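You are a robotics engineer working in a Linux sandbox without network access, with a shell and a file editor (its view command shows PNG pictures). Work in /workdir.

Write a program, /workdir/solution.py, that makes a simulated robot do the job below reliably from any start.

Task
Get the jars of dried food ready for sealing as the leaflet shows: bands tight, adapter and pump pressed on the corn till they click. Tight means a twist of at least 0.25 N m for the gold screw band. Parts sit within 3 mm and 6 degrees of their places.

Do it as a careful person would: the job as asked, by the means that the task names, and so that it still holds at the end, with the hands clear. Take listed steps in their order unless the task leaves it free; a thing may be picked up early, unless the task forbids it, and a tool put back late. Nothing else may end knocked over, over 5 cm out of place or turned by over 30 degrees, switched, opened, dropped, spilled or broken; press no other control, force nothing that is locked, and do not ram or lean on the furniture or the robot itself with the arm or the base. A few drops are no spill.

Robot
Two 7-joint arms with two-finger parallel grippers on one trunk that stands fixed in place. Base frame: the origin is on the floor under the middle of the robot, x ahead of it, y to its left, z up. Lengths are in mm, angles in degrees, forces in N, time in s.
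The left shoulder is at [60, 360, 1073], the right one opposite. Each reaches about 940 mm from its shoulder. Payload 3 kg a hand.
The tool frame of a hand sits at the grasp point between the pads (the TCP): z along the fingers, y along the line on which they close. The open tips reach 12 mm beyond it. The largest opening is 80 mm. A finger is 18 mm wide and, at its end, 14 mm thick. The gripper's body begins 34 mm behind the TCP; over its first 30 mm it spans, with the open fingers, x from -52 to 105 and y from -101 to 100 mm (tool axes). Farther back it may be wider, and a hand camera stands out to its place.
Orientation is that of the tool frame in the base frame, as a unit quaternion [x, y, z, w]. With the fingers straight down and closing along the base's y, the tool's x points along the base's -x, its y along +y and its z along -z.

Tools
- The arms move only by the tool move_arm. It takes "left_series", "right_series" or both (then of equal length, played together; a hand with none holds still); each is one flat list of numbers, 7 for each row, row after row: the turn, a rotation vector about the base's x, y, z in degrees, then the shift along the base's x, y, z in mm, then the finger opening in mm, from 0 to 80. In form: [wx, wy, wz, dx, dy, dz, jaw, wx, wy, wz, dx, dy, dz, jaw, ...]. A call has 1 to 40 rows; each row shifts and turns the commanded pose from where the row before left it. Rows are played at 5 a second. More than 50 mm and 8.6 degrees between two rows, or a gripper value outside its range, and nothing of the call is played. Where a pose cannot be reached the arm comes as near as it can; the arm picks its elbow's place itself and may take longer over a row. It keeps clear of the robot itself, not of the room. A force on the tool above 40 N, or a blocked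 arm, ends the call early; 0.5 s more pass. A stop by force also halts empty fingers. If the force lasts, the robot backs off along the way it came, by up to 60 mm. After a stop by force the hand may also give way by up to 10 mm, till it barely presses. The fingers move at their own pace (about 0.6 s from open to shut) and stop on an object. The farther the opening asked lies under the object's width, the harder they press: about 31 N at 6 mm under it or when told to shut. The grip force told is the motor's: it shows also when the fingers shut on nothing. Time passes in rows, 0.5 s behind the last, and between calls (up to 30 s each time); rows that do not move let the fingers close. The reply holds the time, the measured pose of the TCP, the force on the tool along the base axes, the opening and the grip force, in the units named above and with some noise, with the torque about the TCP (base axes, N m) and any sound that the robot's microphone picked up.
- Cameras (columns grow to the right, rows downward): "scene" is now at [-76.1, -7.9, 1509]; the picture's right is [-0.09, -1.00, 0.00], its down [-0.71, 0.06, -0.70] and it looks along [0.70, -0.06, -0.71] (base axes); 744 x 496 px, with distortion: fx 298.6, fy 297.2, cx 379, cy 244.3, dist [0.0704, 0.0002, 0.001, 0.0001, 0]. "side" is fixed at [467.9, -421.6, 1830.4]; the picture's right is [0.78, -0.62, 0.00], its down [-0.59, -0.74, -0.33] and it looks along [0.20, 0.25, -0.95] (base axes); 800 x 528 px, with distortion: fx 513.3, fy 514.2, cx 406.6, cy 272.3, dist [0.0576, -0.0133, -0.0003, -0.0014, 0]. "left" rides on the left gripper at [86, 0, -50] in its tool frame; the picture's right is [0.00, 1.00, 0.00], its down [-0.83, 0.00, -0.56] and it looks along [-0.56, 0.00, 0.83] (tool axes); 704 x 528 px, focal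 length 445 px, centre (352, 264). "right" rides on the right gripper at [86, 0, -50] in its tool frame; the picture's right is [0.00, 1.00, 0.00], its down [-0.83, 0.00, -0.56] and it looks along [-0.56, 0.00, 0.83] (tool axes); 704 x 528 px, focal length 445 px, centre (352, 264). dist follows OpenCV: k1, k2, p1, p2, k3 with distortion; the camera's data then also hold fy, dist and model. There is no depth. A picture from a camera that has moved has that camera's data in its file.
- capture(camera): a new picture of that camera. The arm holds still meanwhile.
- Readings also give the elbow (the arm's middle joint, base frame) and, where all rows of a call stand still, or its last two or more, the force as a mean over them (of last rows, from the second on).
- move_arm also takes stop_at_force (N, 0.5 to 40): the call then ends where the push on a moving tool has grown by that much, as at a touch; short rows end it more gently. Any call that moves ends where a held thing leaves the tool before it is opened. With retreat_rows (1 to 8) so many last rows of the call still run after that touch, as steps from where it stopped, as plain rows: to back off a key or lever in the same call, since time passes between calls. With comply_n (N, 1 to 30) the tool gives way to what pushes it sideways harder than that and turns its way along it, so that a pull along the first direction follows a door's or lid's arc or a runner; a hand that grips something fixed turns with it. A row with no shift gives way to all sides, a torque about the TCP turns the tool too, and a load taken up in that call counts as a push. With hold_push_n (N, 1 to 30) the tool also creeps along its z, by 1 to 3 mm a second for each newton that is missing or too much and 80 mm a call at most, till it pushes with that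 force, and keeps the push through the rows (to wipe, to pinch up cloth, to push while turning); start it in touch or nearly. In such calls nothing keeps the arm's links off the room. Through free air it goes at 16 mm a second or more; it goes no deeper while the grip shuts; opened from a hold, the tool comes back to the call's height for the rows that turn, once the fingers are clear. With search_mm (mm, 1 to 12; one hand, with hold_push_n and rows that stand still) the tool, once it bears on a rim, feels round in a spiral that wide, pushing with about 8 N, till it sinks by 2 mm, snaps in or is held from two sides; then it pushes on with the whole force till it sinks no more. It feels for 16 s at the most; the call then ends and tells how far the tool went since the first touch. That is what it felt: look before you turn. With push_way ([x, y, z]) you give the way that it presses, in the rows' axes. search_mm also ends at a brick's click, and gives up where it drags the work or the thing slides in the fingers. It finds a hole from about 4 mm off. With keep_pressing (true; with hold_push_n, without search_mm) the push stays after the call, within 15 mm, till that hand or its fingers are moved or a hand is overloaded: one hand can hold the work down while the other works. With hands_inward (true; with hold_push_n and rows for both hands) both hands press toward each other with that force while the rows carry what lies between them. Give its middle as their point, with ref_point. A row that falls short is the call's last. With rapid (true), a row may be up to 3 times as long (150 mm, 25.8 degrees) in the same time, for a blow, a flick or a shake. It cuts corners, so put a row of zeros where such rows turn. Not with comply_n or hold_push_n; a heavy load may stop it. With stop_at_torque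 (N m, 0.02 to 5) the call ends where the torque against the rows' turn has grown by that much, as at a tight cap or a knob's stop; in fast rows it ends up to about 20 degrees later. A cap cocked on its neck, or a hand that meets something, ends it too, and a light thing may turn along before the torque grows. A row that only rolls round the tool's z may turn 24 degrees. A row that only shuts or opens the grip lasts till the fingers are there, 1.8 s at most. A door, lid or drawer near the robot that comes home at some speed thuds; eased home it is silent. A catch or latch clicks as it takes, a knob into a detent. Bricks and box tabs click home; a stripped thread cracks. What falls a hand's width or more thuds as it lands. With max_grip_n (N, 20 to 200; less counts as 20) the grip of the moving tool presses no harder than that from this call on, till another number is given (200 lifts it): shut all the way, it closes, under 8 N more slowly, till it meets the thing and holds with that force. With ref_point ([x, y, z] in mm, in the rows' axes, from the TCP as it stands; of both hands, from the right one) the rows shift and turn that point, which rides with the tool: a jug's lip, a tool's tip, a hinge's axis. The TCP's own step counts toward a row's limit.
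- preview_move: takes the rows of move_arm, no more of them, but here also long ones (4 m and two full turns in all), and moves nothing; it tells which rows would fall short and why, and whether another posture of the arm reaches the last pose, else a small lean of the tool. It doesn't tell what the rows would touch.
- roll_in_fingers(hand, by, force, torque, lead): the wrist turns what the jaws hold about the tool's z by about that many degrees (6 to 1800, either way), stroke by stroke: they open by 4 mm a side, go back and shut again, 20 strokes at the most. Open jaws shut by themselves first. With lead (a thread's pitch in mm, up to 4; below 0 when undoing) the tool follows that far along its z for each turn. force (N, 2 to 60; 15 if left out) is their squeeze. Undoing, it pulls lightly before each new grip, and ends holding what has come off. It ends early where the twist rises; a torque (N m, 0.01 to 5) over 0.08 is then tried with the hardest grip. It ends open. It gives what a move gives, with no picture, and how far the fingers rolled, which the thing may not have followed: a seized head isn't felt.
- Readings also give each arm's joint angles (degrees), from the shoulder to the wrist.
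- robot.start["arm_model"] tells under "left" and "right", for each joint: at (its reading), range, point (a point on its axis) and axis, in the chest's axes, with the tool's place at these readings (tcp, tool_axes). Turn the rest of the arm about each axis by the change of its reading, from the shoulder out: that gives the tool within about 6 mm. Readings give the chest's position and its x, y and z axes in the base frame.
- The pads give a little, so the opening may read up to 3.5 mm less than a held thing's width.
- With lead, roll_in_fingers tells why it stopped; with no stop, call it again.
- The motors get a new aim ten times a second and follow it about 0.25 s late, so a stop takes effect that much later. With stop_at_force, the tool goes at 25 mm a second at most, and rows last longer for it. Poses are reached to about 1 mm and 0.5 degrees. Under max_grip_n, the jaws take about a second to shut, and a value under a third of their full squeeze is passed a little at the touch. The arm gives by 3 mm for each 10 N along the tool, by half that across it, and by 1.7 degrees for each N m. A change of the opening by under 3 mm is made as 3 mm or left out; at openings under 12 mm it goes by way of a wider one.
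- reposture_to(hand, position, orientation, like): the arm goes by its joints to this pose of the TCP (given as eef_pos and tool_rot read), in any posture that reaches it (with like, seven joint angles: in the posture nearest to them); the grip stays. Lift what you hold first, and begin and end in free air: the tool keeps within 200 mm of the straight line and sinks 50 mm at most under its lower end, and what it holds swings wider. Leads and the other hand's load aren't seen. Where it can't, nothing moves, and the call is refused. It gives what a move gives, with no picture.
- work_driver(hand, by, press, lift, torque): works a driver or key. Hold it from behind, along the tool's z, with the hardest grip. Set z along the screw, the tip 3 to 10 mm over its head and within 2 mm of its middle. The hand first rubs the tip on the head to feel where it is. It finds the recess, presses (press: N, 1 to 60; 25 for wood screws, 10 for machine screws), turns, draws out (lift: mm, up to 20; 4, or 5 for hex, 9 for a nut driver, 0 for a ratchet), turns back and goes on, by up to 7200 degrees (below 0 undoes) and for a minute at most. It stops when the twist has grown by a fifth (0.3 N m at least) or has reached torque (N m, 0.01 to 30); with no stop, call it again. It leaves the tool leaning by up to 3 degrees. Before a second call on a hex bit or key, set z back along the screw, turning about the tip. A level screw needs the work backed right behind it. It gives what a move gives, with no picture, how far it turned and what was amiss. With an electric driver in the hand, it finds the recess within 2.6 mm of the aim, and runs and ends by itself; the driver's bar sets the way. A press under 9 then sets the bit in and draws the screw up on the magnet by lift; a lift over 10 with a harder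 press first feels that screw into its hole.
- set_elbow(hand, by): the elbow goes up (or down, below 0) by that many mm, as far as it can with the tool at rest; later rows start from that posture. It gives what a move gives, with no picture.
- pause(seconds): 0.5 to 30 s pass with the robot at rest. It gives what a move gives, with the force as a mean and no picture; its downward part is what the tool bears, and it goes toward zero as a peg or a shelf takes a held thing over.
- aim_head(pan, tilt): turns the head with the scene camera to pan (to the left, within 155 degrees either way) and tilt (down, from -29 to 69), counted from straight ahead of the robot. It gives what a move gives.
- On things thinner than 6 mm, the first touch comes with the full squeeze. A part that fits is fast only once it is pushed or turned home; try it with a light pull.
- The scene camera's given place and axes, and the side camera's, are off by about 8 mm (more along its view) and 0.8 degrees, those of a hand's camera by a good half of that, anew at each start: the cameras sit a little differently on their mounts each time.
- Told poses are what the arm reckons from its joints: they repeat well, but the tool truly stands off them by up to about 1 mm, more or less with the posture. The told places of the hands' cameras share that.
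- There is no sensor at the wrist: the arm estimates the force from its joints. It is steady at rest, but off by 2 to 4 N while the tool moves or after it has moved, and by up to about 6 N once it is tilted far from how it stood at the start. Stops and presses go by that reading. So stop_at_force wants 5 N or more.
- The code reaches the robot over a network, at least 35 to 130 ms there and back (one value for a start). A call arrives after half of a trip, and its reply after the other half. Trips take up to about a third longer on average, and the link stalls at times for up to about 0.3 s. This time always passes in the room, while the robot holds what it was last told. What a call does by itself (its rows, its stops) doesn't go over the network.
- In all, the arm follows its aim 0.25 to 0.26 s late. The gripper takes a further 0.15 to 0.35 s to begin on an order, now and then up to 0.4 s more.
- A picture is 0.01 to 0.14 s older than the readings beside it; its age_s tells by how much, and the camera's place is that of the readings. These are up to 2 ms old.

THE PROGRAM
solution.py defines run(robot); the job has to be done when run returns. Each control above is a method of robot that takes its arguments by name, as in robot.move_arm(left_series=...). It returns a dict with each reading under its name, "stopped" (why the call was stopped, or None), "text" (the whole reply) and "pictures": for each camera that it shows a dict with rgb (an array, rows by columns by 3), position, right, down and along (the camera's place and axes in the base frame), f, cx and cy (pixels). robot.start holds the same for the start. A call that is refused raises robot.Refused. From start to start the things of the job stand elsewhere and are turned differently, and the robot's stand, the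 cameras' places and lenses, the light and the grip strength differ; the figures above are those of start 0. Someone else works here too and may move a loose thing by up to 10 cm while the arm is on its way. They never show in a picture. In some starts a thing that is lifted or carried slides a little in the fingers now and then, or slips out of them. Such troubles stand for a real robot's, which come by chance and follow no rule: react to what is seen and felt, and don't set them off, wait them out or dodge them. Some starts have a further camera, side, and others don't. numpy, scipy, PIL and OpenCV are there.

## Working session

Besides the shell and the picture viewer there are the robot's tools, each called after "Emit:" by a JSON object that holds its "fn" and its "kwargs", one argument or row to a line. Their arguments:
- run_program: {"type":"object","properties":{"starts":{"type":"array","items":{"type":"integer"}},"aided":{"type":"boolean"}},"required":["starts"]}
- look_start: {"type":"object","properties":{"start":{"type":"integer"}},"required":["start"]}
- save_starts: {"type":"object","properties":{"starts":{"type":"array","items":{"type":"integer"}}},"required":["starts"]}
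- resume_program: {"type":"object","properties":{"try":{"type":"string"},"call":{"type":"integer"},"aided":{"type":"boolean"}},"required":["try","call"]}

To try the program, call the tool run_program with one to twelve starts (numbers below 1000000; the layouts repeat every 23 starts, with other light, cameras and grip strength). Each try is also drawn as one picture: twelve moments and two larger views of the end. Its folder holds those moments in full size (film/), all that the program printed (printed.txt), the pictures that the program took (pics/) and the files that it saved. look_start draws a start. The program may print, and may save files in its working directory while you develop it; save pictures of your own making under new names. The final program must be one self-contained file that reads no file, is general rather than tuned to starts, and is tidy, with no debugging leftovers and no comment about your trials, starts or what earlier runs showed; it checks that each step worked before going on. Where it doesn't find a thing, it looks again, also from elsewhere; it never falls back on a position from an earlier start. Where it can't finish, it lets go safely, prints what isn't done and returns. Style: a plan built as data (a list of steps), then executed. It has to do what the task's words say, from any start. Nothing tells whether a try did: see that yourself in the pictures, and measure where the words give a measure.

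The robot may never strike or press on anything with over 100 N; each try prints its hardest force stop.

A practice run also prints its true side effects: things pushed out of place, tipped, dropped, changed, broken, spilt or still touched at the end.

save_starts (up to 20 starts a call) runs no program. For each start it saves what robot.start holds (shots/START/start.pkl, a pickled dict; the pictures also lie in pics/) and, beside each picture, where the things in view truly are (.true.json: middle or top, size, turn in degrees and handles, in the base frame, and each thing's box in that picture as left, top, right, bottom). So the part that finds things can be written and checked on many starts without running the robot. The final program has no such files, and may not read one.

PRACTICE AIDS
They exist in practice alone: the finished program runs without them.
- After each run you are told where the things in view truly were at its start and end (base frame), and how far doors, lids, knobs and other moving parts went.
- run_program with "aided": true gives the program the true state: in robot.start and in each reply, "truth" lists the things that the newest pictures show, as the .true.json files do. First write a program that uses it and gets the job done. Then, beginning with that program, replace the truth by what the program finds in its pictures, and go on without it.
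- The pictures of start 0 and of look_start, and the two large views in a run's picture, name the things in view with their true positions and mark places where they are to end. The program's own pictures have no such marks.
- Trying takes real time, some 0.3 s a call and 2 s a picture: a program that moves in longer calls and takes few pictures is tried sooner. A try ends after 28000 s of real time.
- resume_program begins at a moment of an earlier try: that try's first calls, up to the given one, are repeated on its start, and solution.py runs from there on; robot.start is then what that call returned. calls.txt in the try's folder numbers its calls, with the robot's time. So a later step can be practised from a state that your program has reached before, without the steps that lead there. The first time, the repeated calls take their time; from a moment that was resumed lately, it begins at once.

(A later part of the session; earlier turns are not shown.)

View /workdir/dev/leaf.png

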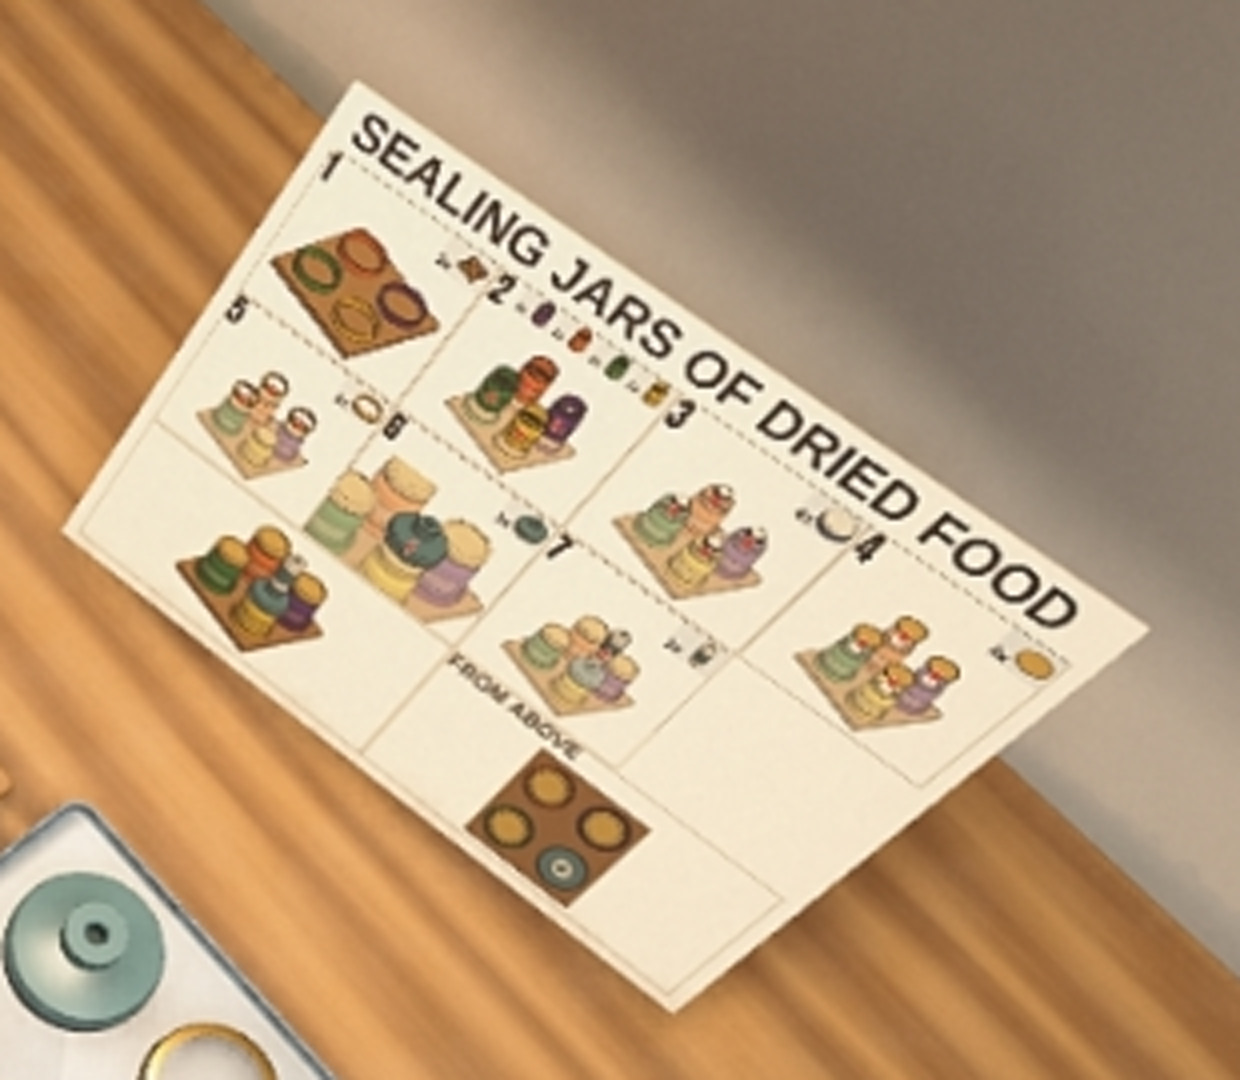

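View /workdir/dev/side0.png

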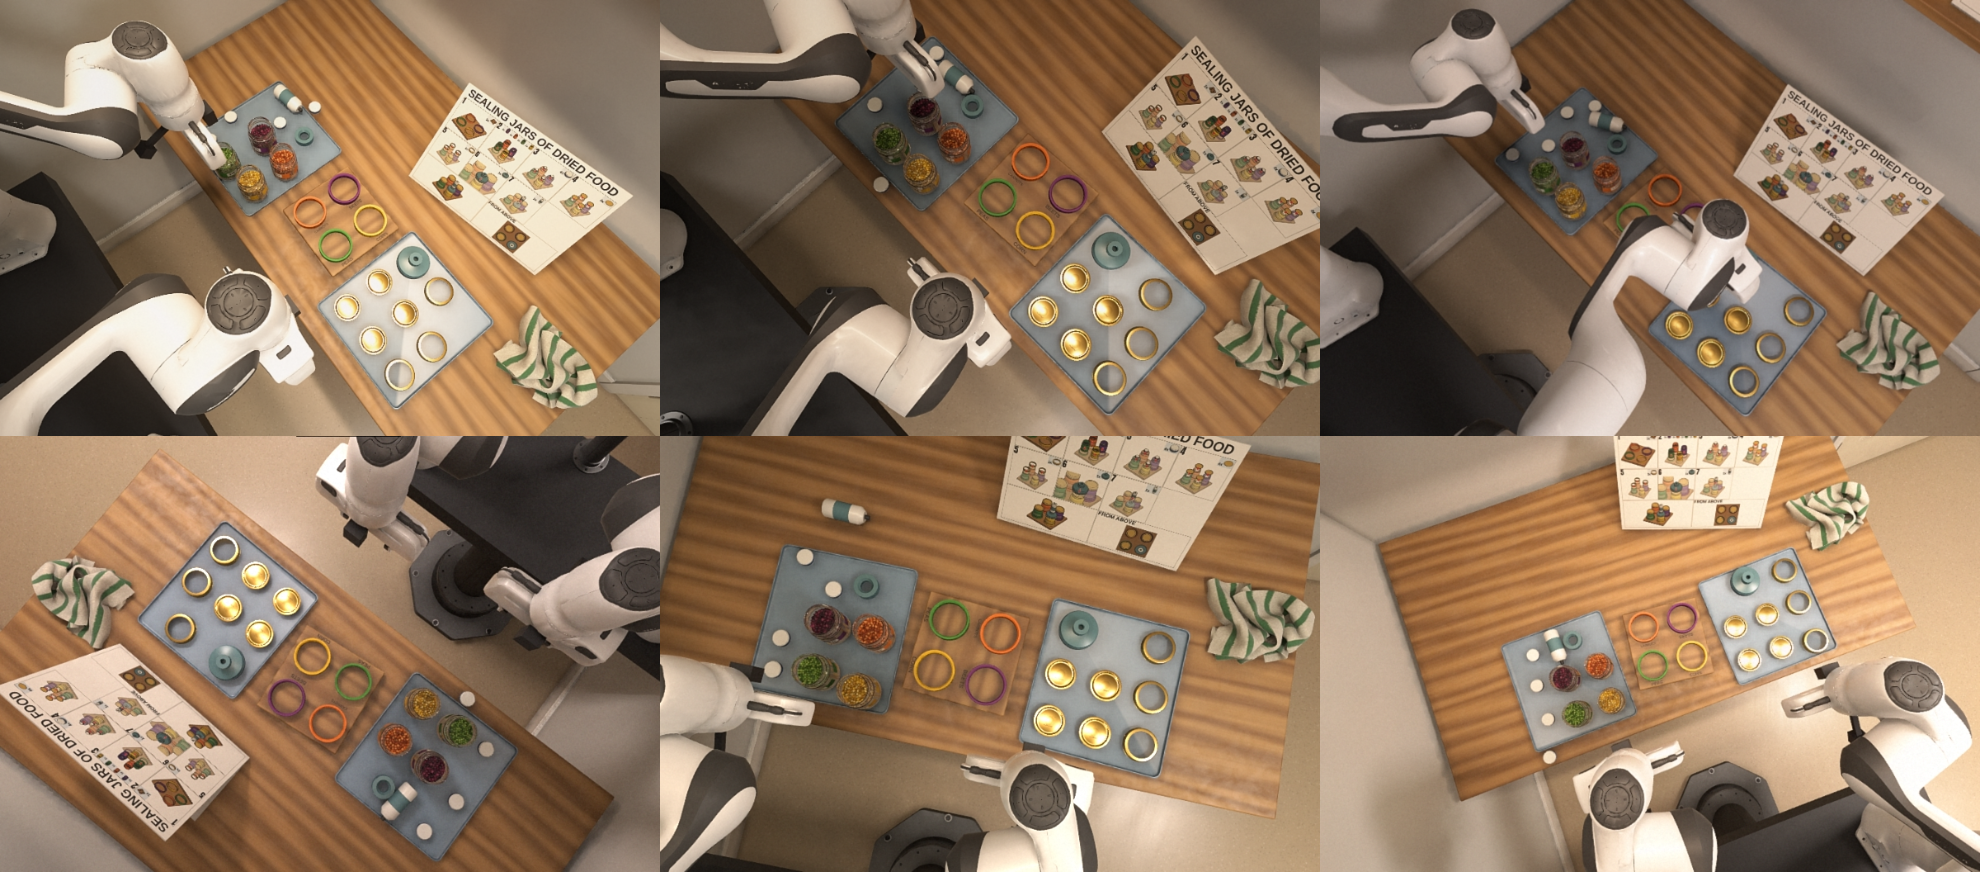

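View /workdir/dev/side6.png

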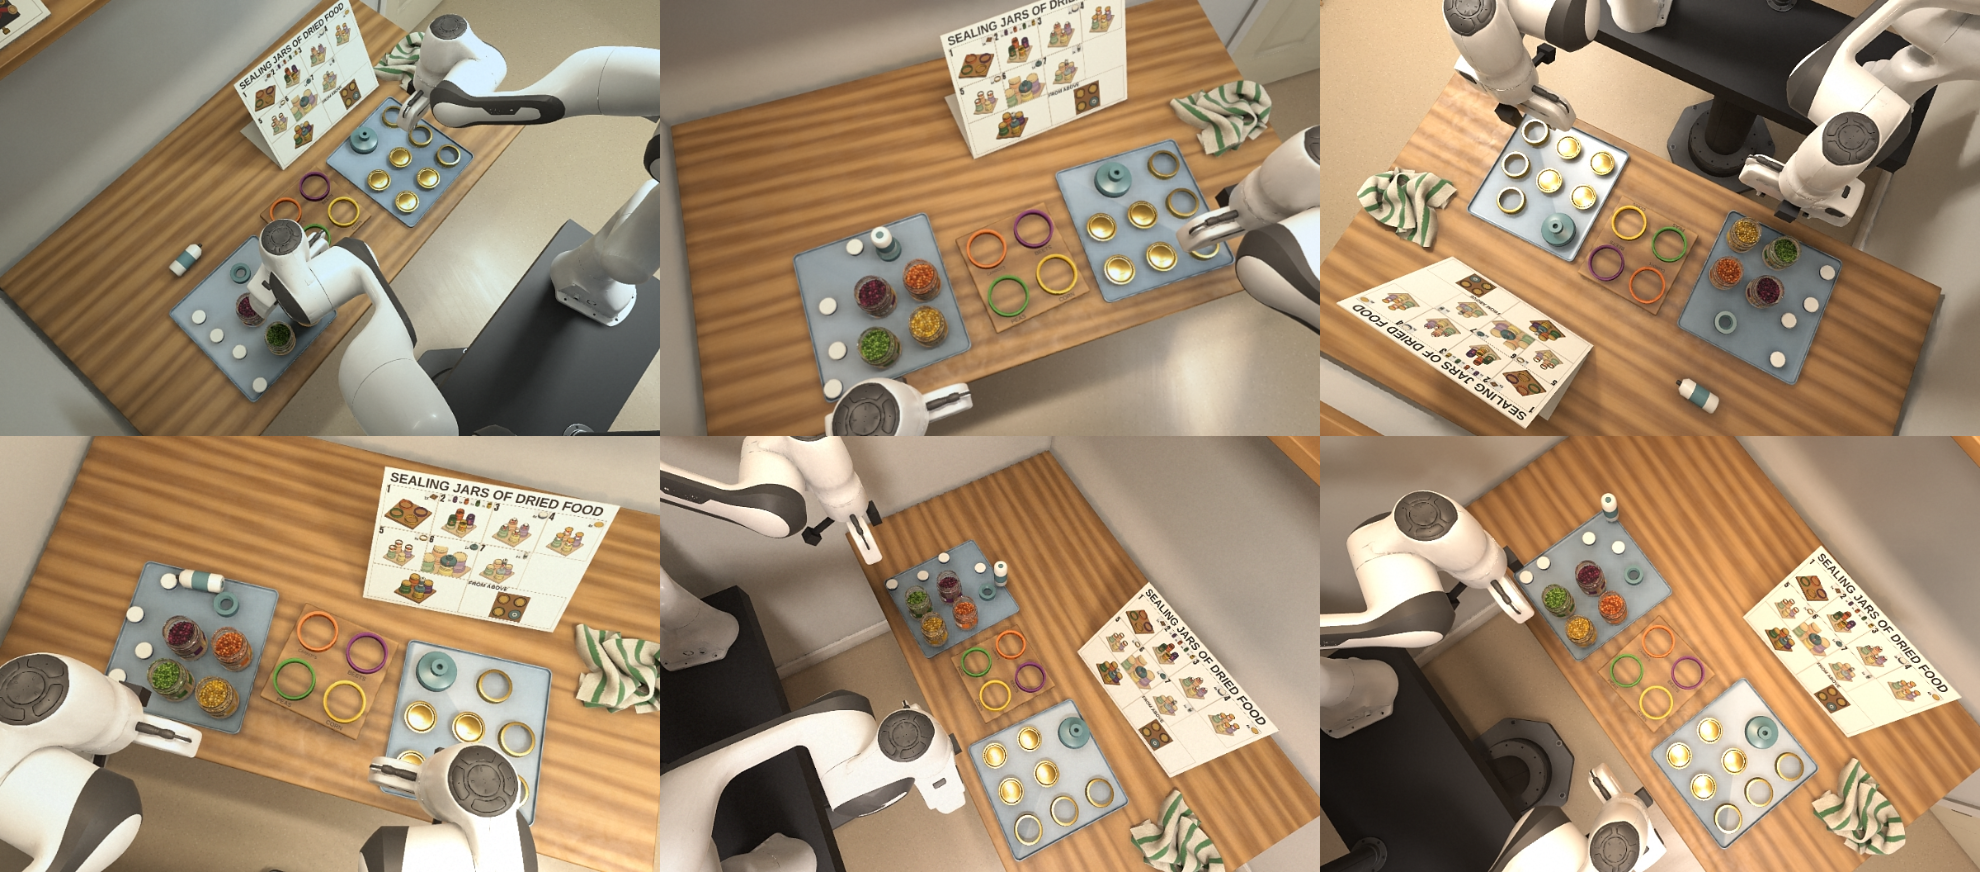

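View /workdir/dev/side12.png

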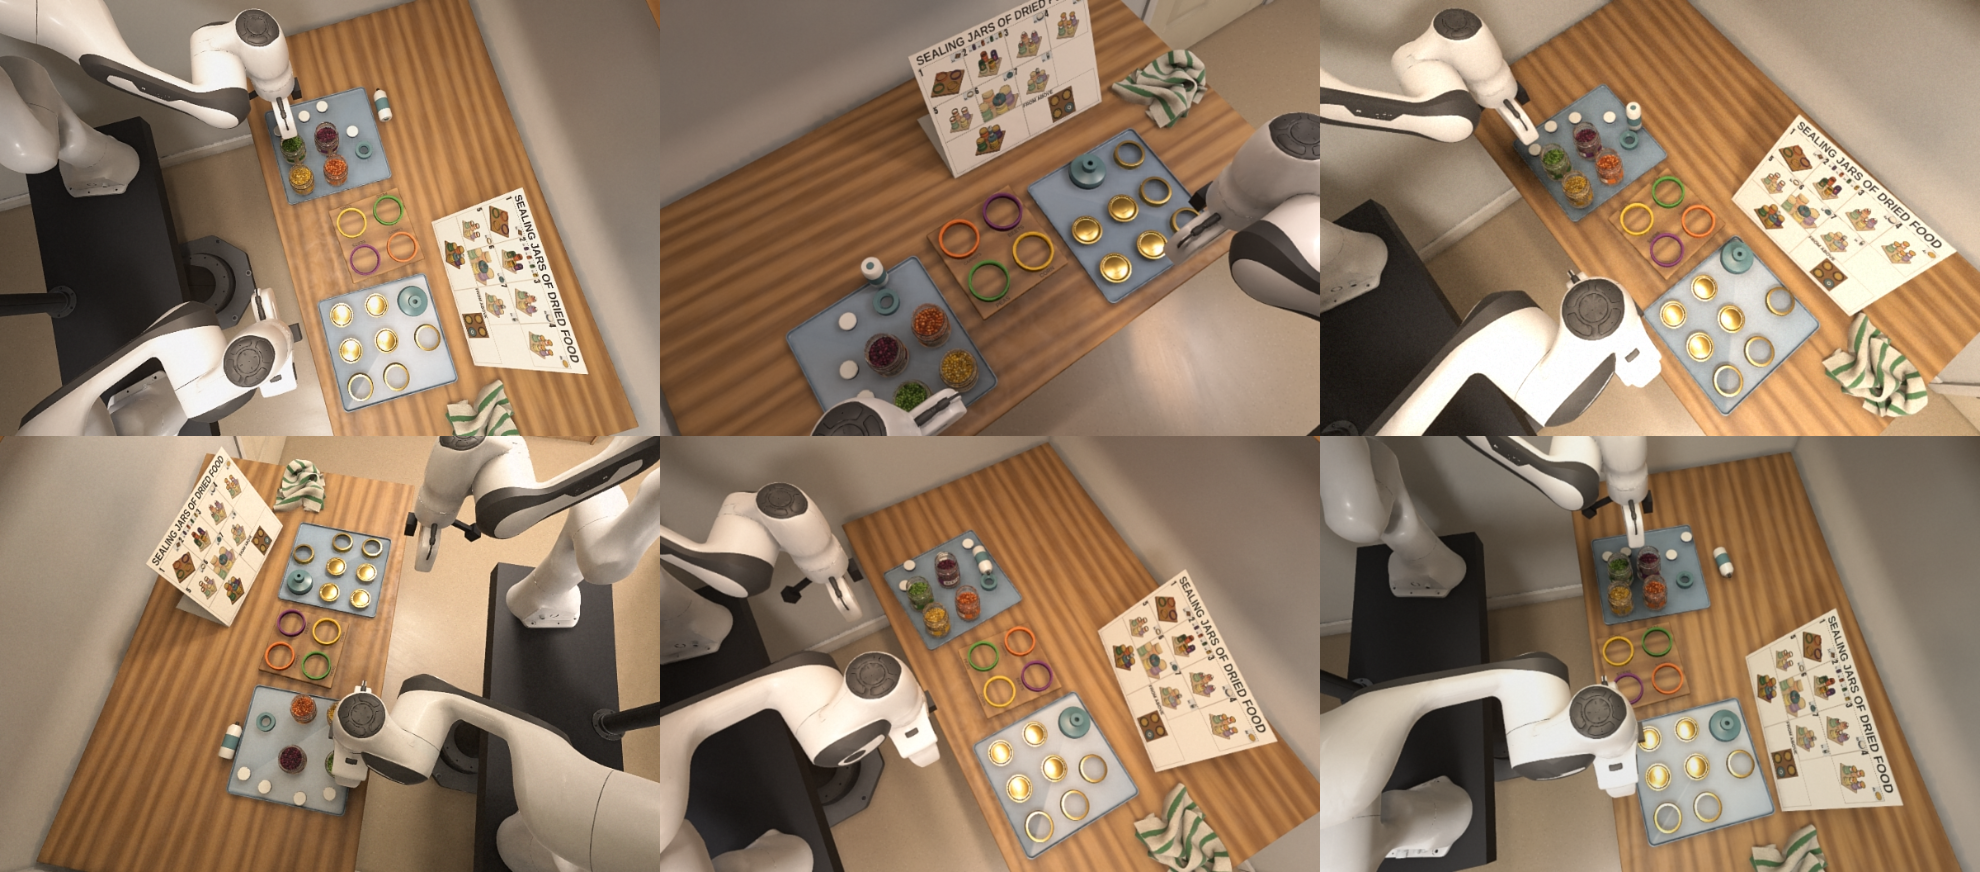

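View /workdir/dev/side18.png

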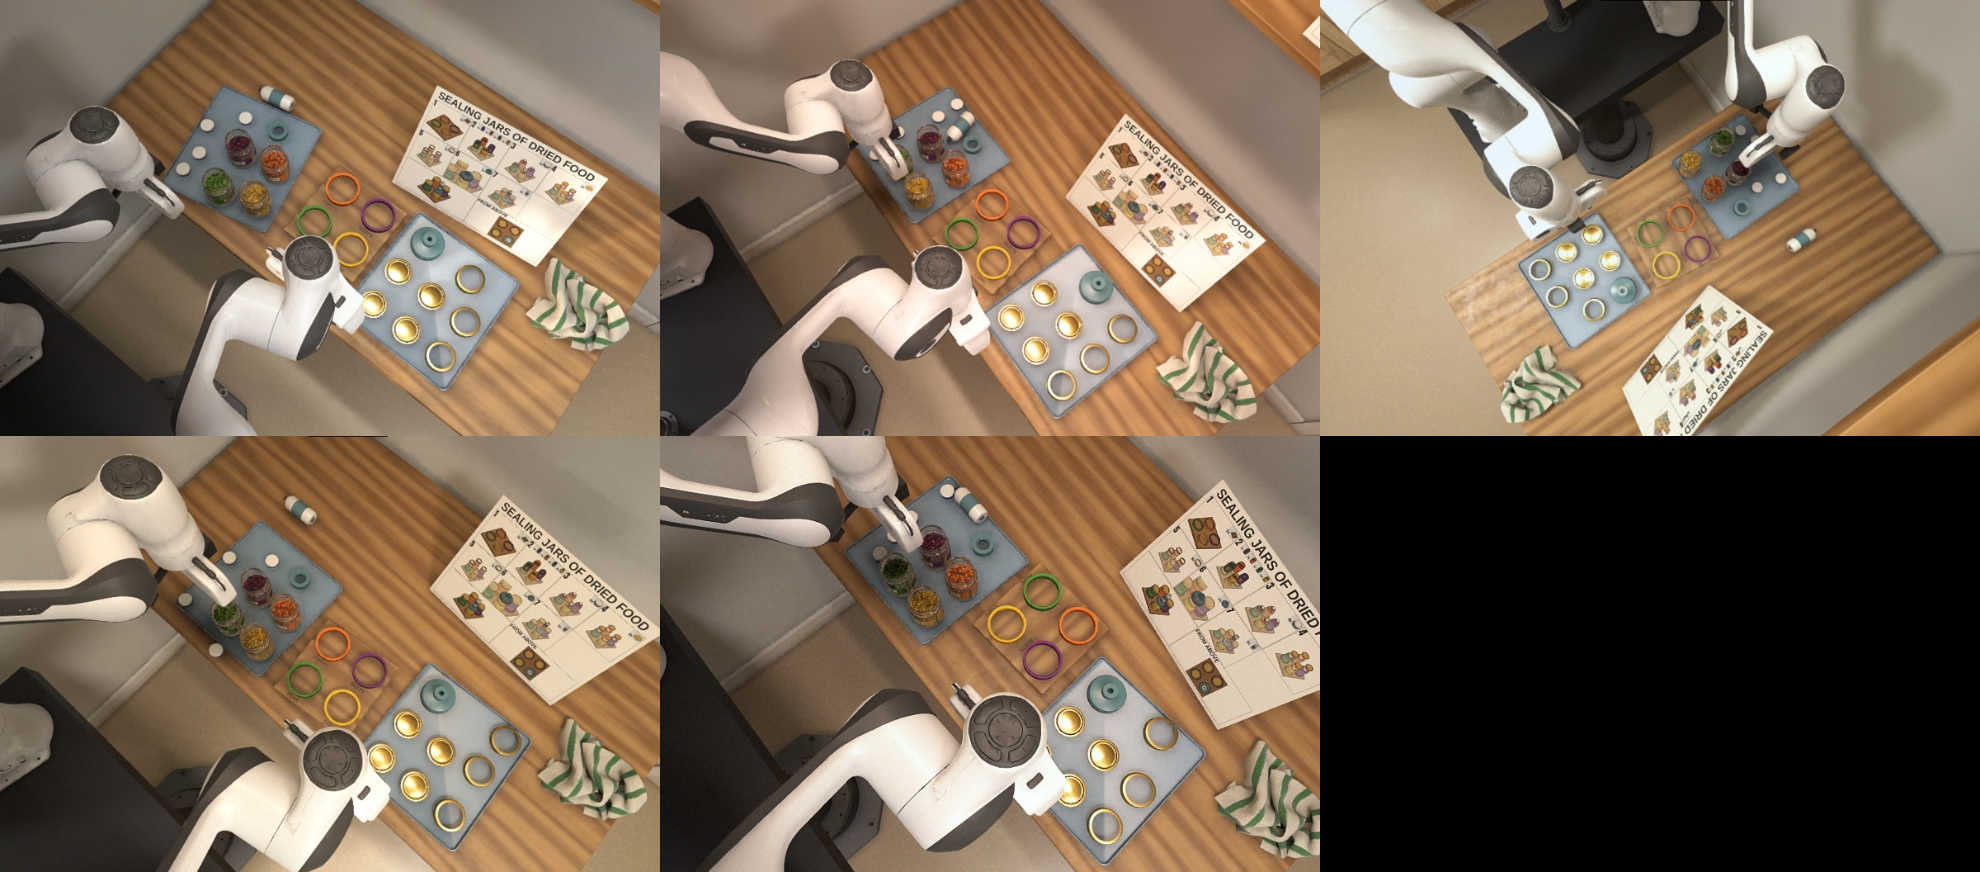

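```bash
cd /workdir; cat > dev/base0.py <<'E'
import numpy as np, cv2, pickle
from scipy.spatial.transform import Rotation as Rot
CAM=np.array([86.,0,-50])
def down(yaw=0,pitch=0):
    return Rot.from_euler('z',yaw,degrees=True)*Rot.from_euler('y',-pitch,degrees=True)*Rot.from_quat([0,1,0,0])
class Arm:
    def __init__(s,robot,name):
        s.r=robot; s.n=name; s.jaw=80.; s.take(robot.start); s.jaw=min(80,s.w)
    def take(s,rep):
        s.rep=rep; s.p=np.array(rep[s.n+'_eef_pos']); s.R=Rot.from_quat(rep[s.n+'_tool_rot']); s.w=rep[s.n+'_gripper_width']; s.F=np.array(rep[s.n+'_contact_force']); s.T=np.array(rep[s.n+'_wrist_torque']); return rep
    def rows(s,rows,**k):
        return s.take(s.r.move_arm(**{s.n+'_series':[float(x) for r in rows for x in r]},**k))
    def go(s,p,R=None,jaw=None,step=35,hold=0,**k):
        R=s.R if R is None else R
        if jaw is not None: s.jaw=jaw
        d=np.array(p)-s.p; w=(R*s.R.inv()).as_rotvec(degrees=True)
        n=max(1,int(np.ceil(max(np.linalg.norm(d)/step,np.linalg.norm(w)/8))))
        rep=s.rows([[*(w/n),*(d/n),s.jaw]]*n+[[0]*6+[s.jaw]]*hold,**k)
        print(s.n,'go',np.round(p,1),'err',np.round(s.p-p,1),np.round((s.R*R.inv()).as_rotvec(degrees=True),1),'F',s.F,'T',s.T,'w',s.w,rep['stopped'],rep['clock'],rep.get('sound'))
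        return rep
    def look(s,target,dist,yaw=0,pitch=0):
        R=down(yaw,pitch); al=R.apply([-.5624,0,.8268]); c=np.array(target)-al*dist
        s.go(c-R.apply(CAM),R,hold=1)
        return s.r.capture(camera=s.n)
E
cat dev/base0.py > solution.py; cat >> solution.py <<'E'
def run(robot):
    L=Arm(robot,'left'); R=Arm(robot,'right')
    print([ (t['name'],t['centre'],t['size']) for t in robot.start['truth']])
    r=R.go([500,-300,1050],down()); print(r['text']); print(r.keys(), r['pictures'].keys())
    r=R.look([1020,-290,880],400,0,25); print(r['text'], r.keys())
    R.look([1020,-200,900],260,0,25)
    R.look([1020,-390,900],260,0,25)
    r=R.look([810,-335,760],170,0,0)
    R.look([810,-335,760],200,0,-30)
    R.look([591,-425,755],190,0,25)
    R.look([591,-525,755],160,0,0)
    R.look([724,-129,760],300,0,-20)
    R.go([450,-350,1050],down())
    L.look([820,220,760],260,0,-20)
    L.look([830,250,760],170,0,-25)
    L.go([500,200,1050],down())
    L.look([591,85,810],210,0,25)
    L.look([591,85,840],200,0,-25)
E
```

```text
(no output)
```

Emit:
{"fn": "run_program", "kwargs": {
  "starts": [0],
  "aided": true
}}

```text
start 0: the program ran to its end; ended at 36 s after 27 calls; force stops 0; side effects: none; picture: runs/003_start0/film.png
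truly, at the start (base frame, mm): jar holder middle [724.0, -129.0, 758.0], turned -1.0 degrees; jar of dried corn middle [591.0, 85.0, 793.0], turned -90.0 degrees; oxygen absorber middle [580.0, 290.0, 752.0], turned -90.0 degrees; gold jar lid middle [591.0, -325.0, 758.0], turned -90.0 degrees; jar of dried peas middle [571.0, 185.0, 793.0], turned -165.0 degrees; oxygen absorber middle [668.0, 317.0, 752.0], turned -152.0 degrees; gold jar lid middle [591.0, -425.0, 758.0], turned -90.0 degrees; jar of dried carrots middle [695.0, 85.0, 793.0], turned -90.0 degrees; oxygen absorber middle [770.0, 214.0, 752.0], turned 8.0 degrees; gold jar lid middle [695.0, -325.0, 758.0], turned -90.0 degrees; jar of dried beets middle [695.0, 185.0, 793.0], turned -90.0 degrees; oxygen absorber middle [884.0, 197.0, 748.0], turned -153.0 degrees; gold jar lid middle [695.0, -425.0, 758.0], turned -90.0 degrees; gold screw band middle [591.0, -525.0, 753.0], turned -90.0 degrees; gold screw band middle [695.0, -525.0, 753.0], turned -90.0 degrees; gold screw band middle [801.0, -437.0, 753.0], turned -80.0 degrees
truly, at the end (base frame, mm): jar holder middle [724.0, -129.0, 758.0], turned -1.0 degrees; jar of dried corn middle [591.0, 85.0, 793.0], turned -90.0 degrees; oxygen absorber middle [580.0, 290.0, 752.0], turned -90.0 degrees; gold jar lid middle [591.0, -325.0, 758.0], turned -90.0 degrees; jar of dried peas middle [571.0, 185.0, 793.0], turned -165.0 degrees; oxygen absorber middle [668.0, 317.0, 752.0], turned -152.0 degrees; gold jar lid middle [591.0, -425.0, 758.0], turned -90.0 degrees; jar of dried carrots middle [695.0, 85.0, 793.0], turned -90.0 degrees; oxygen absorber middle [770.0, 214.0, 752.0], turned 8.0 degrees; gold jar lid middle [695.0, -325.0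, 758.0], turned -90.0 degrees; jar of dried beets middle [695.0, 185.0, 793.0], turned -90.0 degrees; oxygen absorber middle [884.0, 197.0, 748.0], turned -153.0 degrees; gold jar lid middle [695.0, -425.0, 758.0], turned -90.0 degrees; gold screw band middle [591.0, -525.0, 753.0], turned -90.0 degrees; gold screw band middle [695.0, -525.0, 753.0], turned -90.0 degrees; gold screw band middle [801.0, -437.0, 753.0], turned -80.0 degrees
0]
chest axes: [[1.0, 0.0, 0.0002], [0.0, 1.0, 0.0], [-0.0002, 0.0, 1.0]]
head pan, tilt: [-5.1, 45.4]
dict_keys(['stopped', 'text', 'clock', 'left_eef_pos', 'left_tool_rot', 'left_contact_force', 'left_wrist_torque', 'left_gripper_width', 'left_gripper_force', 'left_joint angles', 'left_elbow', 'right_eef_pos', 'right_tool_rot', 'right_contact_force', 'right_wrist_torque', 'right_gripper_width', 'right_gripper_force', 'right_joint angles', 'right_elbow', "right joints allow a turn about the tool's z of", 'chest position', 'chest axes', 'head pan, tilt', 'truth', 'pictures']) dict_keys([])
right go [ 775.4 -290.  1075.7] err [-0.1  1.2  0.4] [-0.1  0.   0.1] F [ 1.  -0.5  0.6] T [-0.06  0.01 -0.1 ] w 80.1 None 3.7 None
taken dict_keys(['stopped', 'text', 'taken', 'truth', 'pictures'])
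right go [ 895.7 -200.  1024.1] err [-0.   0.   0.4] [0.2 0.  0. ] F [ 1.7 -0.6  0.2] T [-0.06  0.19 -0.03] w 80.1 None 5.6 None
right go [ 895.7 -390.  1024.1] err [-0.6 -0.5 -0.2] [ 0.2 -0.1  0. ] F [1.3 1.  0. ] T [-0.15  0.11 -0.13] w 80.1 None 7.8 None
right go [ 800.4 -335.   850.6] err [ 0.4 -0.2 -0.5] [-0.2 -0.1 -0.1] F [ 1.3 -0.2  0.2] T [-0.05  0.03  0.02] w 80.1 None 10.1 None
right go [ 844.7 -335.   873.1] err [-25.5  -0.4 -12.5] [ -0.1 -17.4  -0.1] F [ 0.1  0.1 -0.9] T [-0.14 -0.07  0.09] w 80.1 None 11.7 None
right go [ 526.8 -425.   843.2] err [-0.7 -0.4 -0.2] [ 0.  -0.1 -0.1] F [ 1.   0.5 -0.1] T [-0.09  0.05 -0.1 ] w 80.1 None 15.0 None
right go [ 587.  -525.   837.3] err [-0.4  0.2  0. ] [-0.2  0.   0.3] F [-0.7 -0.2 -0.3] T [ 0.07 -0.28 -0.12] w 80.1 None 16.8 None
right go [ 714.  -129.   974.4] err [ 0.4 -0.6 -0.4] [-0.  -0.2 -0.1] F [-0.3 -0.4 -1.6] T [-0.12 -0.08 -0.04] w 80.1 None 20.4 None
right go [ 450 -350 1050] err [ 0.4  0.1 -0.9] [ 0.1  0.  -0.2] F [ 1.9  0.6 -0.4] T [-0.06  0.15  0.  ] w 80.1 None 23.4 None
left go [819.8 220.  935.6] err [-40.3 -15.5  14.8] [-0.1 -2.8 -0.1] F [-1.6  1.  -0.5] T [-0.22  0.07  0.38] w 80.1 None 26.2 None
left go [859.6 250.  846.1] err [-80.3 -44.  103.5] [-0.  -7.8 -0.1] F [-1.3  0.7  0.4] T [-0.24  0.07  0.29] w 80.1 None 27.2 None
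left go [ 500  200 1050] err [ 0.6 -1.1 -0.1] [-0.2  0.   0.2] F [-1.7 -0.4  0.2] T [-0.11 -0.04  0.04] w 80.1 None 30.9 None
left go [509.7  85.  908.5] err [-0.7 -0.4  0.2] [ 0.5  0.2 -0. ] F [-1.3  0.   0.6] T [-0.13  0.06 -0.14] w 80.1 None 33.7 None
left go [615.8  85.  955.7] err [ 0.7  1.3 -1. ] [-0.2  0.2  0. ] F [-0.9  1.2 -0.2] T [-0.2   0.07  0.33] w 80.1 None 36.0 None
```

```bash
cd /workdir; ls runs/003_start0 runs/003_start0/pics; head -30 runs/003_start0/printed.txt; head -5 runs/003_start0/calls.txt | cut -c1-300; cat > dev/tile.py <<'E'
import sys,cv2,numpy as np
# usage: tile.py out cols scale files...
out,cols,sc=sys.argv[1],int(sys.argv[2]),float(sys.argv[3])
ims=[]
for f in sys.argv[4:]:
    im=cv2.imread(f)
    if ims: im=cv2.resize(im,ims[0].shape[1::-1],interpolation=cv2.INTER_AREA)
    else: im=cv2.resize(im,None,fx=sc,fy=sc,interpolation=cv2.INTER_AREA)
    cv2.putText(im,'/'.join(f.split('/')[-3::2])[-30:],(4,14),0,.45,(0,255,255),1); ims.append(im)
while len(ims)%cols: ims.append(ims[0]*0)
cv2.imwrite(out,np.vstack([np.hstack(ims[i:i+cols]) for i in range(0,len(ims),cols)]))
E
cd runs/003_start0/pics; F=($(ls *.png | grep -v ^000)); cd /workdir; P=runs/003_start0/pics; python3 dev/tile.py dev/a.png 2 1.3 $P/${F[1]} $P/${F[2]};  python3 dev/tile.py dev/b.png 3 0.9 $P/${F[3]} $P/${F[5]} $P/${F[6]} $P/${F[7]} $P/${F[8]} $P/${F[10]} $P/${F[11]}
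```

```text
runs/003_start0:
calls.txt
film
film.png
pics
printed.txt
solution.py

runs/003_start0/pics:
000_left.json
000_left.png
000_right.json
000_right.png
000_scene.json
000_scene.png
000_side.json
000_side.png
003_right.json
003_right.png
006_right.json
006_right.png
008_right.json
008_right.png
010_right.json
010_right.png
013_right.json
013_right.png
015_right.json
015_right.png
018_right.json
018_right.png
020_right.json
020_right.png
024_left.json
024_left.png
026_left.json
026_left.png
030_left.json
030_left.png
033_left.json
033_left.png
[('jar holder', [724.0, -129.0, 758.0], [224.0, 230.0, 37.0]), ('jar of dried corn', [591.0, 85.0, 793.0], [73.0, 73.0, 98.0]), ('oxygen absorber', [580.0, 290.0, 752.0], [36.0, 36.0, 16.0]), ('gold jar lid', [591.0, -325.0, 758.0], [68.0, 68.0, 3.0]), ('jar of dried peas', [571.0, 185.0, 793.0], [73.0, 73.0, 98.0]), ('oxygen absorber', [668.0, 317.0, 752.0], [36.0, 36.0, 16.0]), ('gold jar lid', [591.0, -425.0, 758.0], [68.0, 68.0, 3.0]), ('jar of dried carrots', [695.0, 85.0, 793.0], [73.0, 73.0, 98.0]), ('oxygen absorber', [770.0, 214.0, 752.0], [36.0, 36.0, 16.0]), ('gold jar lid', [695.0, -325.0, 758.0], [68.0, 68.0, 3.0]), ('jar of dried beets', [695.0, 185.0, 793.0], [73.0, 73.0, 98.0]), ('oxygen absorber', [884.0, 197.0, 748.0], [36.0, 36.0, 16.0]), ('gold jar lid', [695.0, -425.0, 758.0], [68.0, 68.0, 3.0]), ('gold screw band', [591.0, -525.0, 753.0], [73.0, 71.0, 17.0]), ('gold screw band', [695.0, -525.0, 753.0], [73.0, 71.0, 17.0]), ('gold screw band', [801.0, -437.0, 753.0], [73.0, 71.0, 17.0])]
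right go [ 500 -300 1050] err [ 0.3 -0.9 -0.4] [0.  0.1 0. ] F [ 0.2  0.2 -0.7] T [-0.07 -0.01  0.08] w 80.1 None 1.2 None
clock: 1.2
left_eef_pos: [527.4, 106.1, 1050.4]
left_tool_rot: [-0.001, 1.0, 0.0, 0.0]
left_contact_force: [0.2, 0.1, -0.5]
left_wrist_torque: [-0.13, 0.0, 0.23]
left_gripper_width: 80.1
left_gripper_force: 0.0
left_joint angles: [21.8, -1.4, 6.6, 123.4, 0.2, 58.0, 28.5]
left_elbow: [125.0, 324.0, 1391.0]
right_eef_pos: [500.3, -300.9, 1049.6]
right_tool_rot: [0.0, 1.0, 0.0, -0.001]
right_contact_force: [0.2, 0.2, -0.7]
right_wrist_torque: [-0.07, -0.01, 0.08]
right_gripper_width: 80.1
right_gripper_force: 0.1
right_joint angles: [2.7, -16.3, 4.8, 139.7, 1.6, 56.7, 6.3]
right_elbow: [50.0, -354.0, 1398.8]
right joints allow a turn about the tool's z of: [120.0, -220.0]
chest position: [-0.3, 0.0, 1073.0]
chest axes: [[1.0, 0.0, 0.0002], [0.0, 1.0, 0.0], [-0.0002, 0.0, 1.0]]
head pan, tilt: [-5.1, 45.4]
dict_keys(['stopped', 'text', 'clock', 'left_eef_pos', 'left_tool_rot', 'left_contact_force', 'left_wrist_torque', 'left_gripper_width', 'left_gripper_force', 'left_joint angles', 'left_elbow', 'right_eef_pos', 'right_tool_rot', 'right_contact_force', 'right_wrist_torque', 'right_gripper_width', 'right_gripper_force', 'right_joint angles', 'right_elbow', "right joints allow a turn about the tool's z of", 'chest position', 'chest axes', 'head pan, tilt', 'truth', 'pictures']) dict_keys([])
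right go [ 775.4 -290.  1075.7] err [-0.1  1.2  0.4] [-0.1  0.   0.1] F [ 1.  -0.5  0.6] T [-0.06  0.01 -0.1 ] w 80.1 None 3.7 None
taken dict_keys(['stopped', 'text', 'taken', 'truth', 'pictures'])
right go [ 895.7 -200.  1024.1] err [-0.   0.   0.4] [0.2 0.  0. ] F [ 1.7 -0.6  0.2] T [-0.06  0.19 -0.03] w 80.1 None 5.6 None
right go [ 895.7 -390.  1024.1] err [-0.6 -0.5 -0.2] [ 0.2 -0.1  0. ] F [1.3 1.  0. ] T [-0.15  0.11 -0.13] w 80.1 None 7.8 None
right go [ 800.4 -335.   850.6] err [ 0.4 -0.2 -0.5] [-0.2 -0.1 -0.1] F [ 1.3 -0.2  0.2] T [-0.05  0.03  0.02] w 80.1 None 10.1 None
right go [ 844.7 -335.   873.1] err [-25.5  -0.4 -12.5] [ -0.1 -17.4  -0.1] F [ 0.1  0.1 -0.9] T [-0.14 -0.07  0.09] w 80.1 None 11.7 None
1 1.2 s move_arm
2 3.7 s move_arm
3 3.8 s capture
4 5.6 s move_arm
5 5.8 s capture
```

View /workdir/dev/a.png

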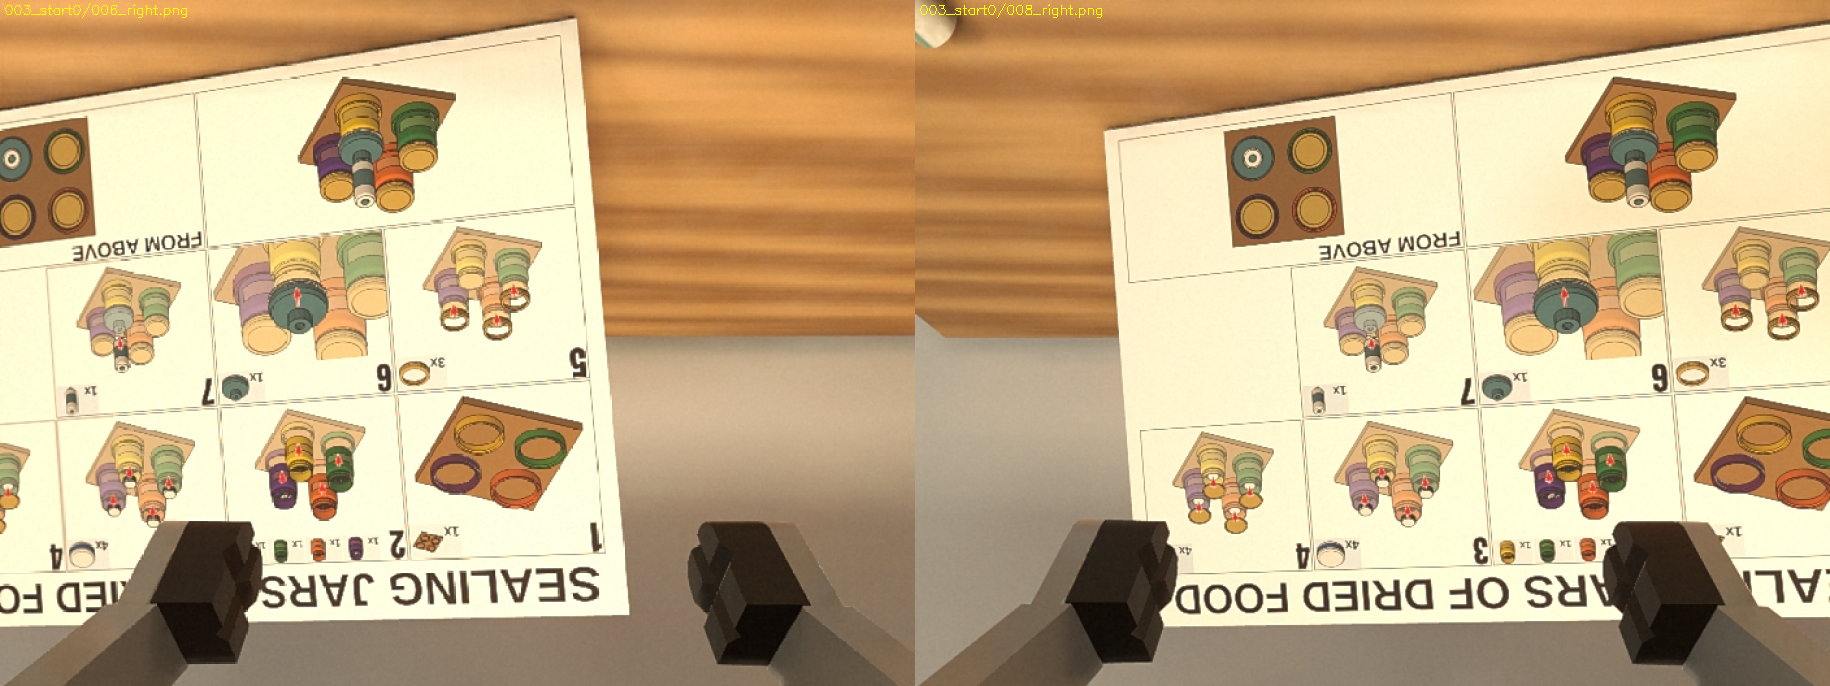

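View /workdir/dev/b.png

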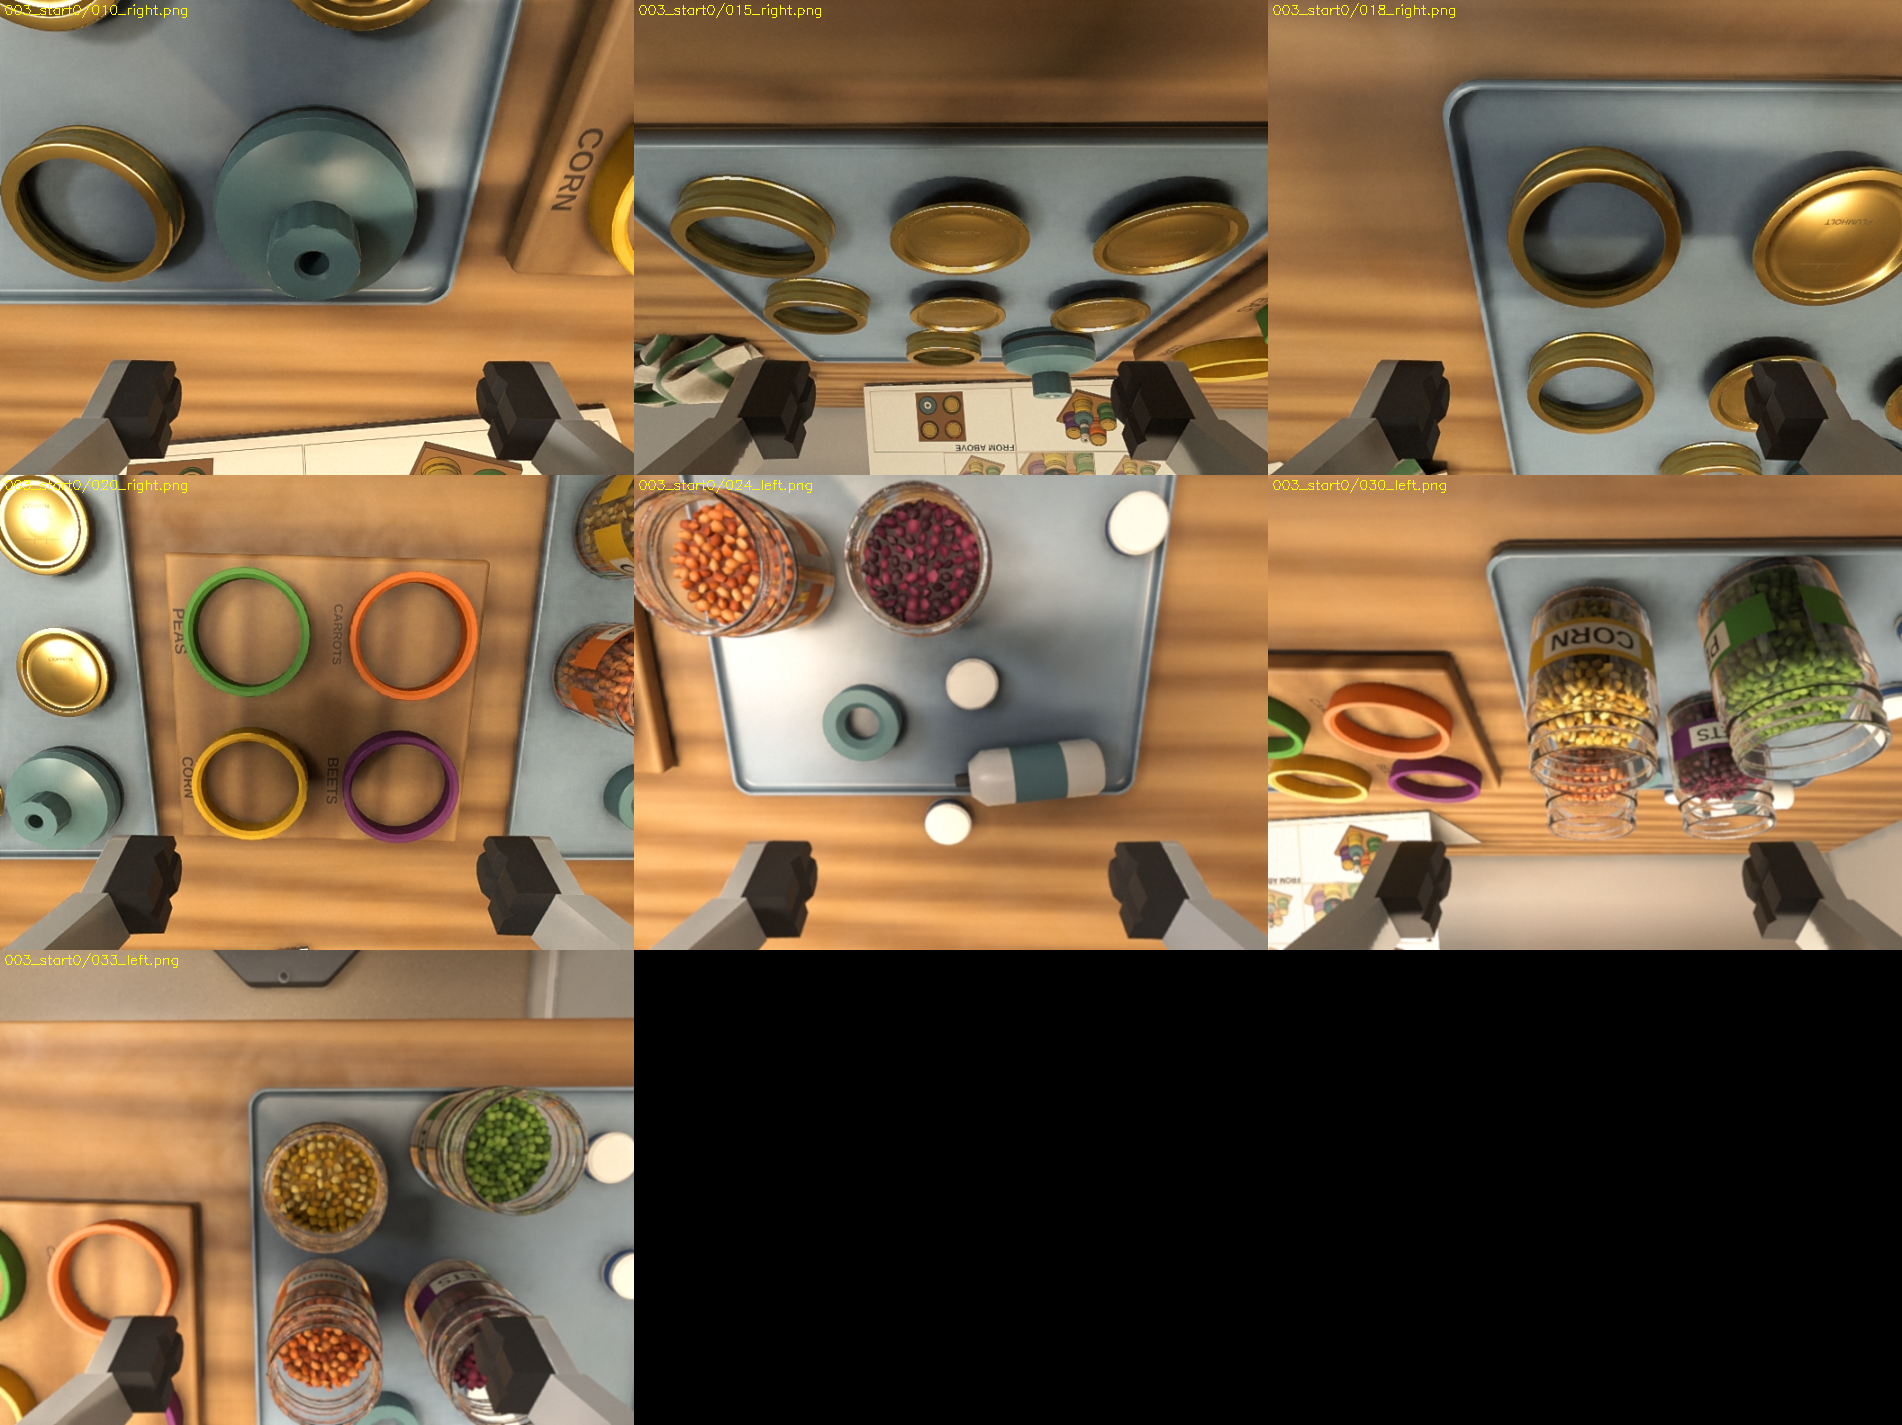

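```bash
cd /workdir; cat dev/base0.py > solution.py; cat >> solution.py <<'E'
def run(robot):
    L=Arm(robot,'left'); R=Arm(robot,'right')
    L.go([450,350,1050],down())
    H=[724,-129,770]
    for d,y,p in [(330,0,0),(260,0,-20),(260,60,-10),(260,120,-10),(260,170,-30),(380,90,-20),(260,-50,-10),(240,20,20)]:
        R.look(H,d,y,p)
    A=[800,-335,770]
    for d,y,p in [(200,0,0),(190,0,25),(190,60,10),(190,-50,10)]:
        r=R.look(A,d,y,p); print([t['name'] for t in r['truth']])
    for d,y,p in [(200,-50,-10),(200,30,-20),(200,120,-10),(170,0,30)]:
        r=R.look([600,-475,760],d,y,p)
    R.go([450,-350,1050],down())
    for d,y,p in [(330,0,0),(280,0,-20),(280,-60,-10),(280,-120,-10),(280,-170,-30),(380,-90,-20),(280,50,-10),(280,-20,20)]:
        L.look([660,240,770],d,y,p)
    for d,y,p in [(220,-20,0),(190,-70,10),(220,20,0)]:
        r=L.look([840,255,765],d,y,p); print([t['name'] for t in r['truth']])
    L.go([450,350,1050],down())
    L.rows([[0]*6+[0]]*5); robot.capture(camera='left')
    L.rows([[0]*6+[40]]*5); robot.capture(camera='left')
    # holder: loose?
    R.go([672,-182,850],down(),jaw=0,hold=3)
    R.go([672,-182,785],down(),hold=2)
    r=R.go([672,-182,755],down(),stop_at_force=6,step=2); print(r['text'][:200])
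    R.go(R.p+[0,0,5],down(),hold=2)
    for i in range(8):
        r=R.go(R.p+[-12,0,0],down(),stop_at_force=20,step=4,hold=0)
        if r['stopped']: break
    R.go(R.p+[5,0,0],down())
    R.go(R.p+[0,0,150],down())
E
```

```text
(no output)
```

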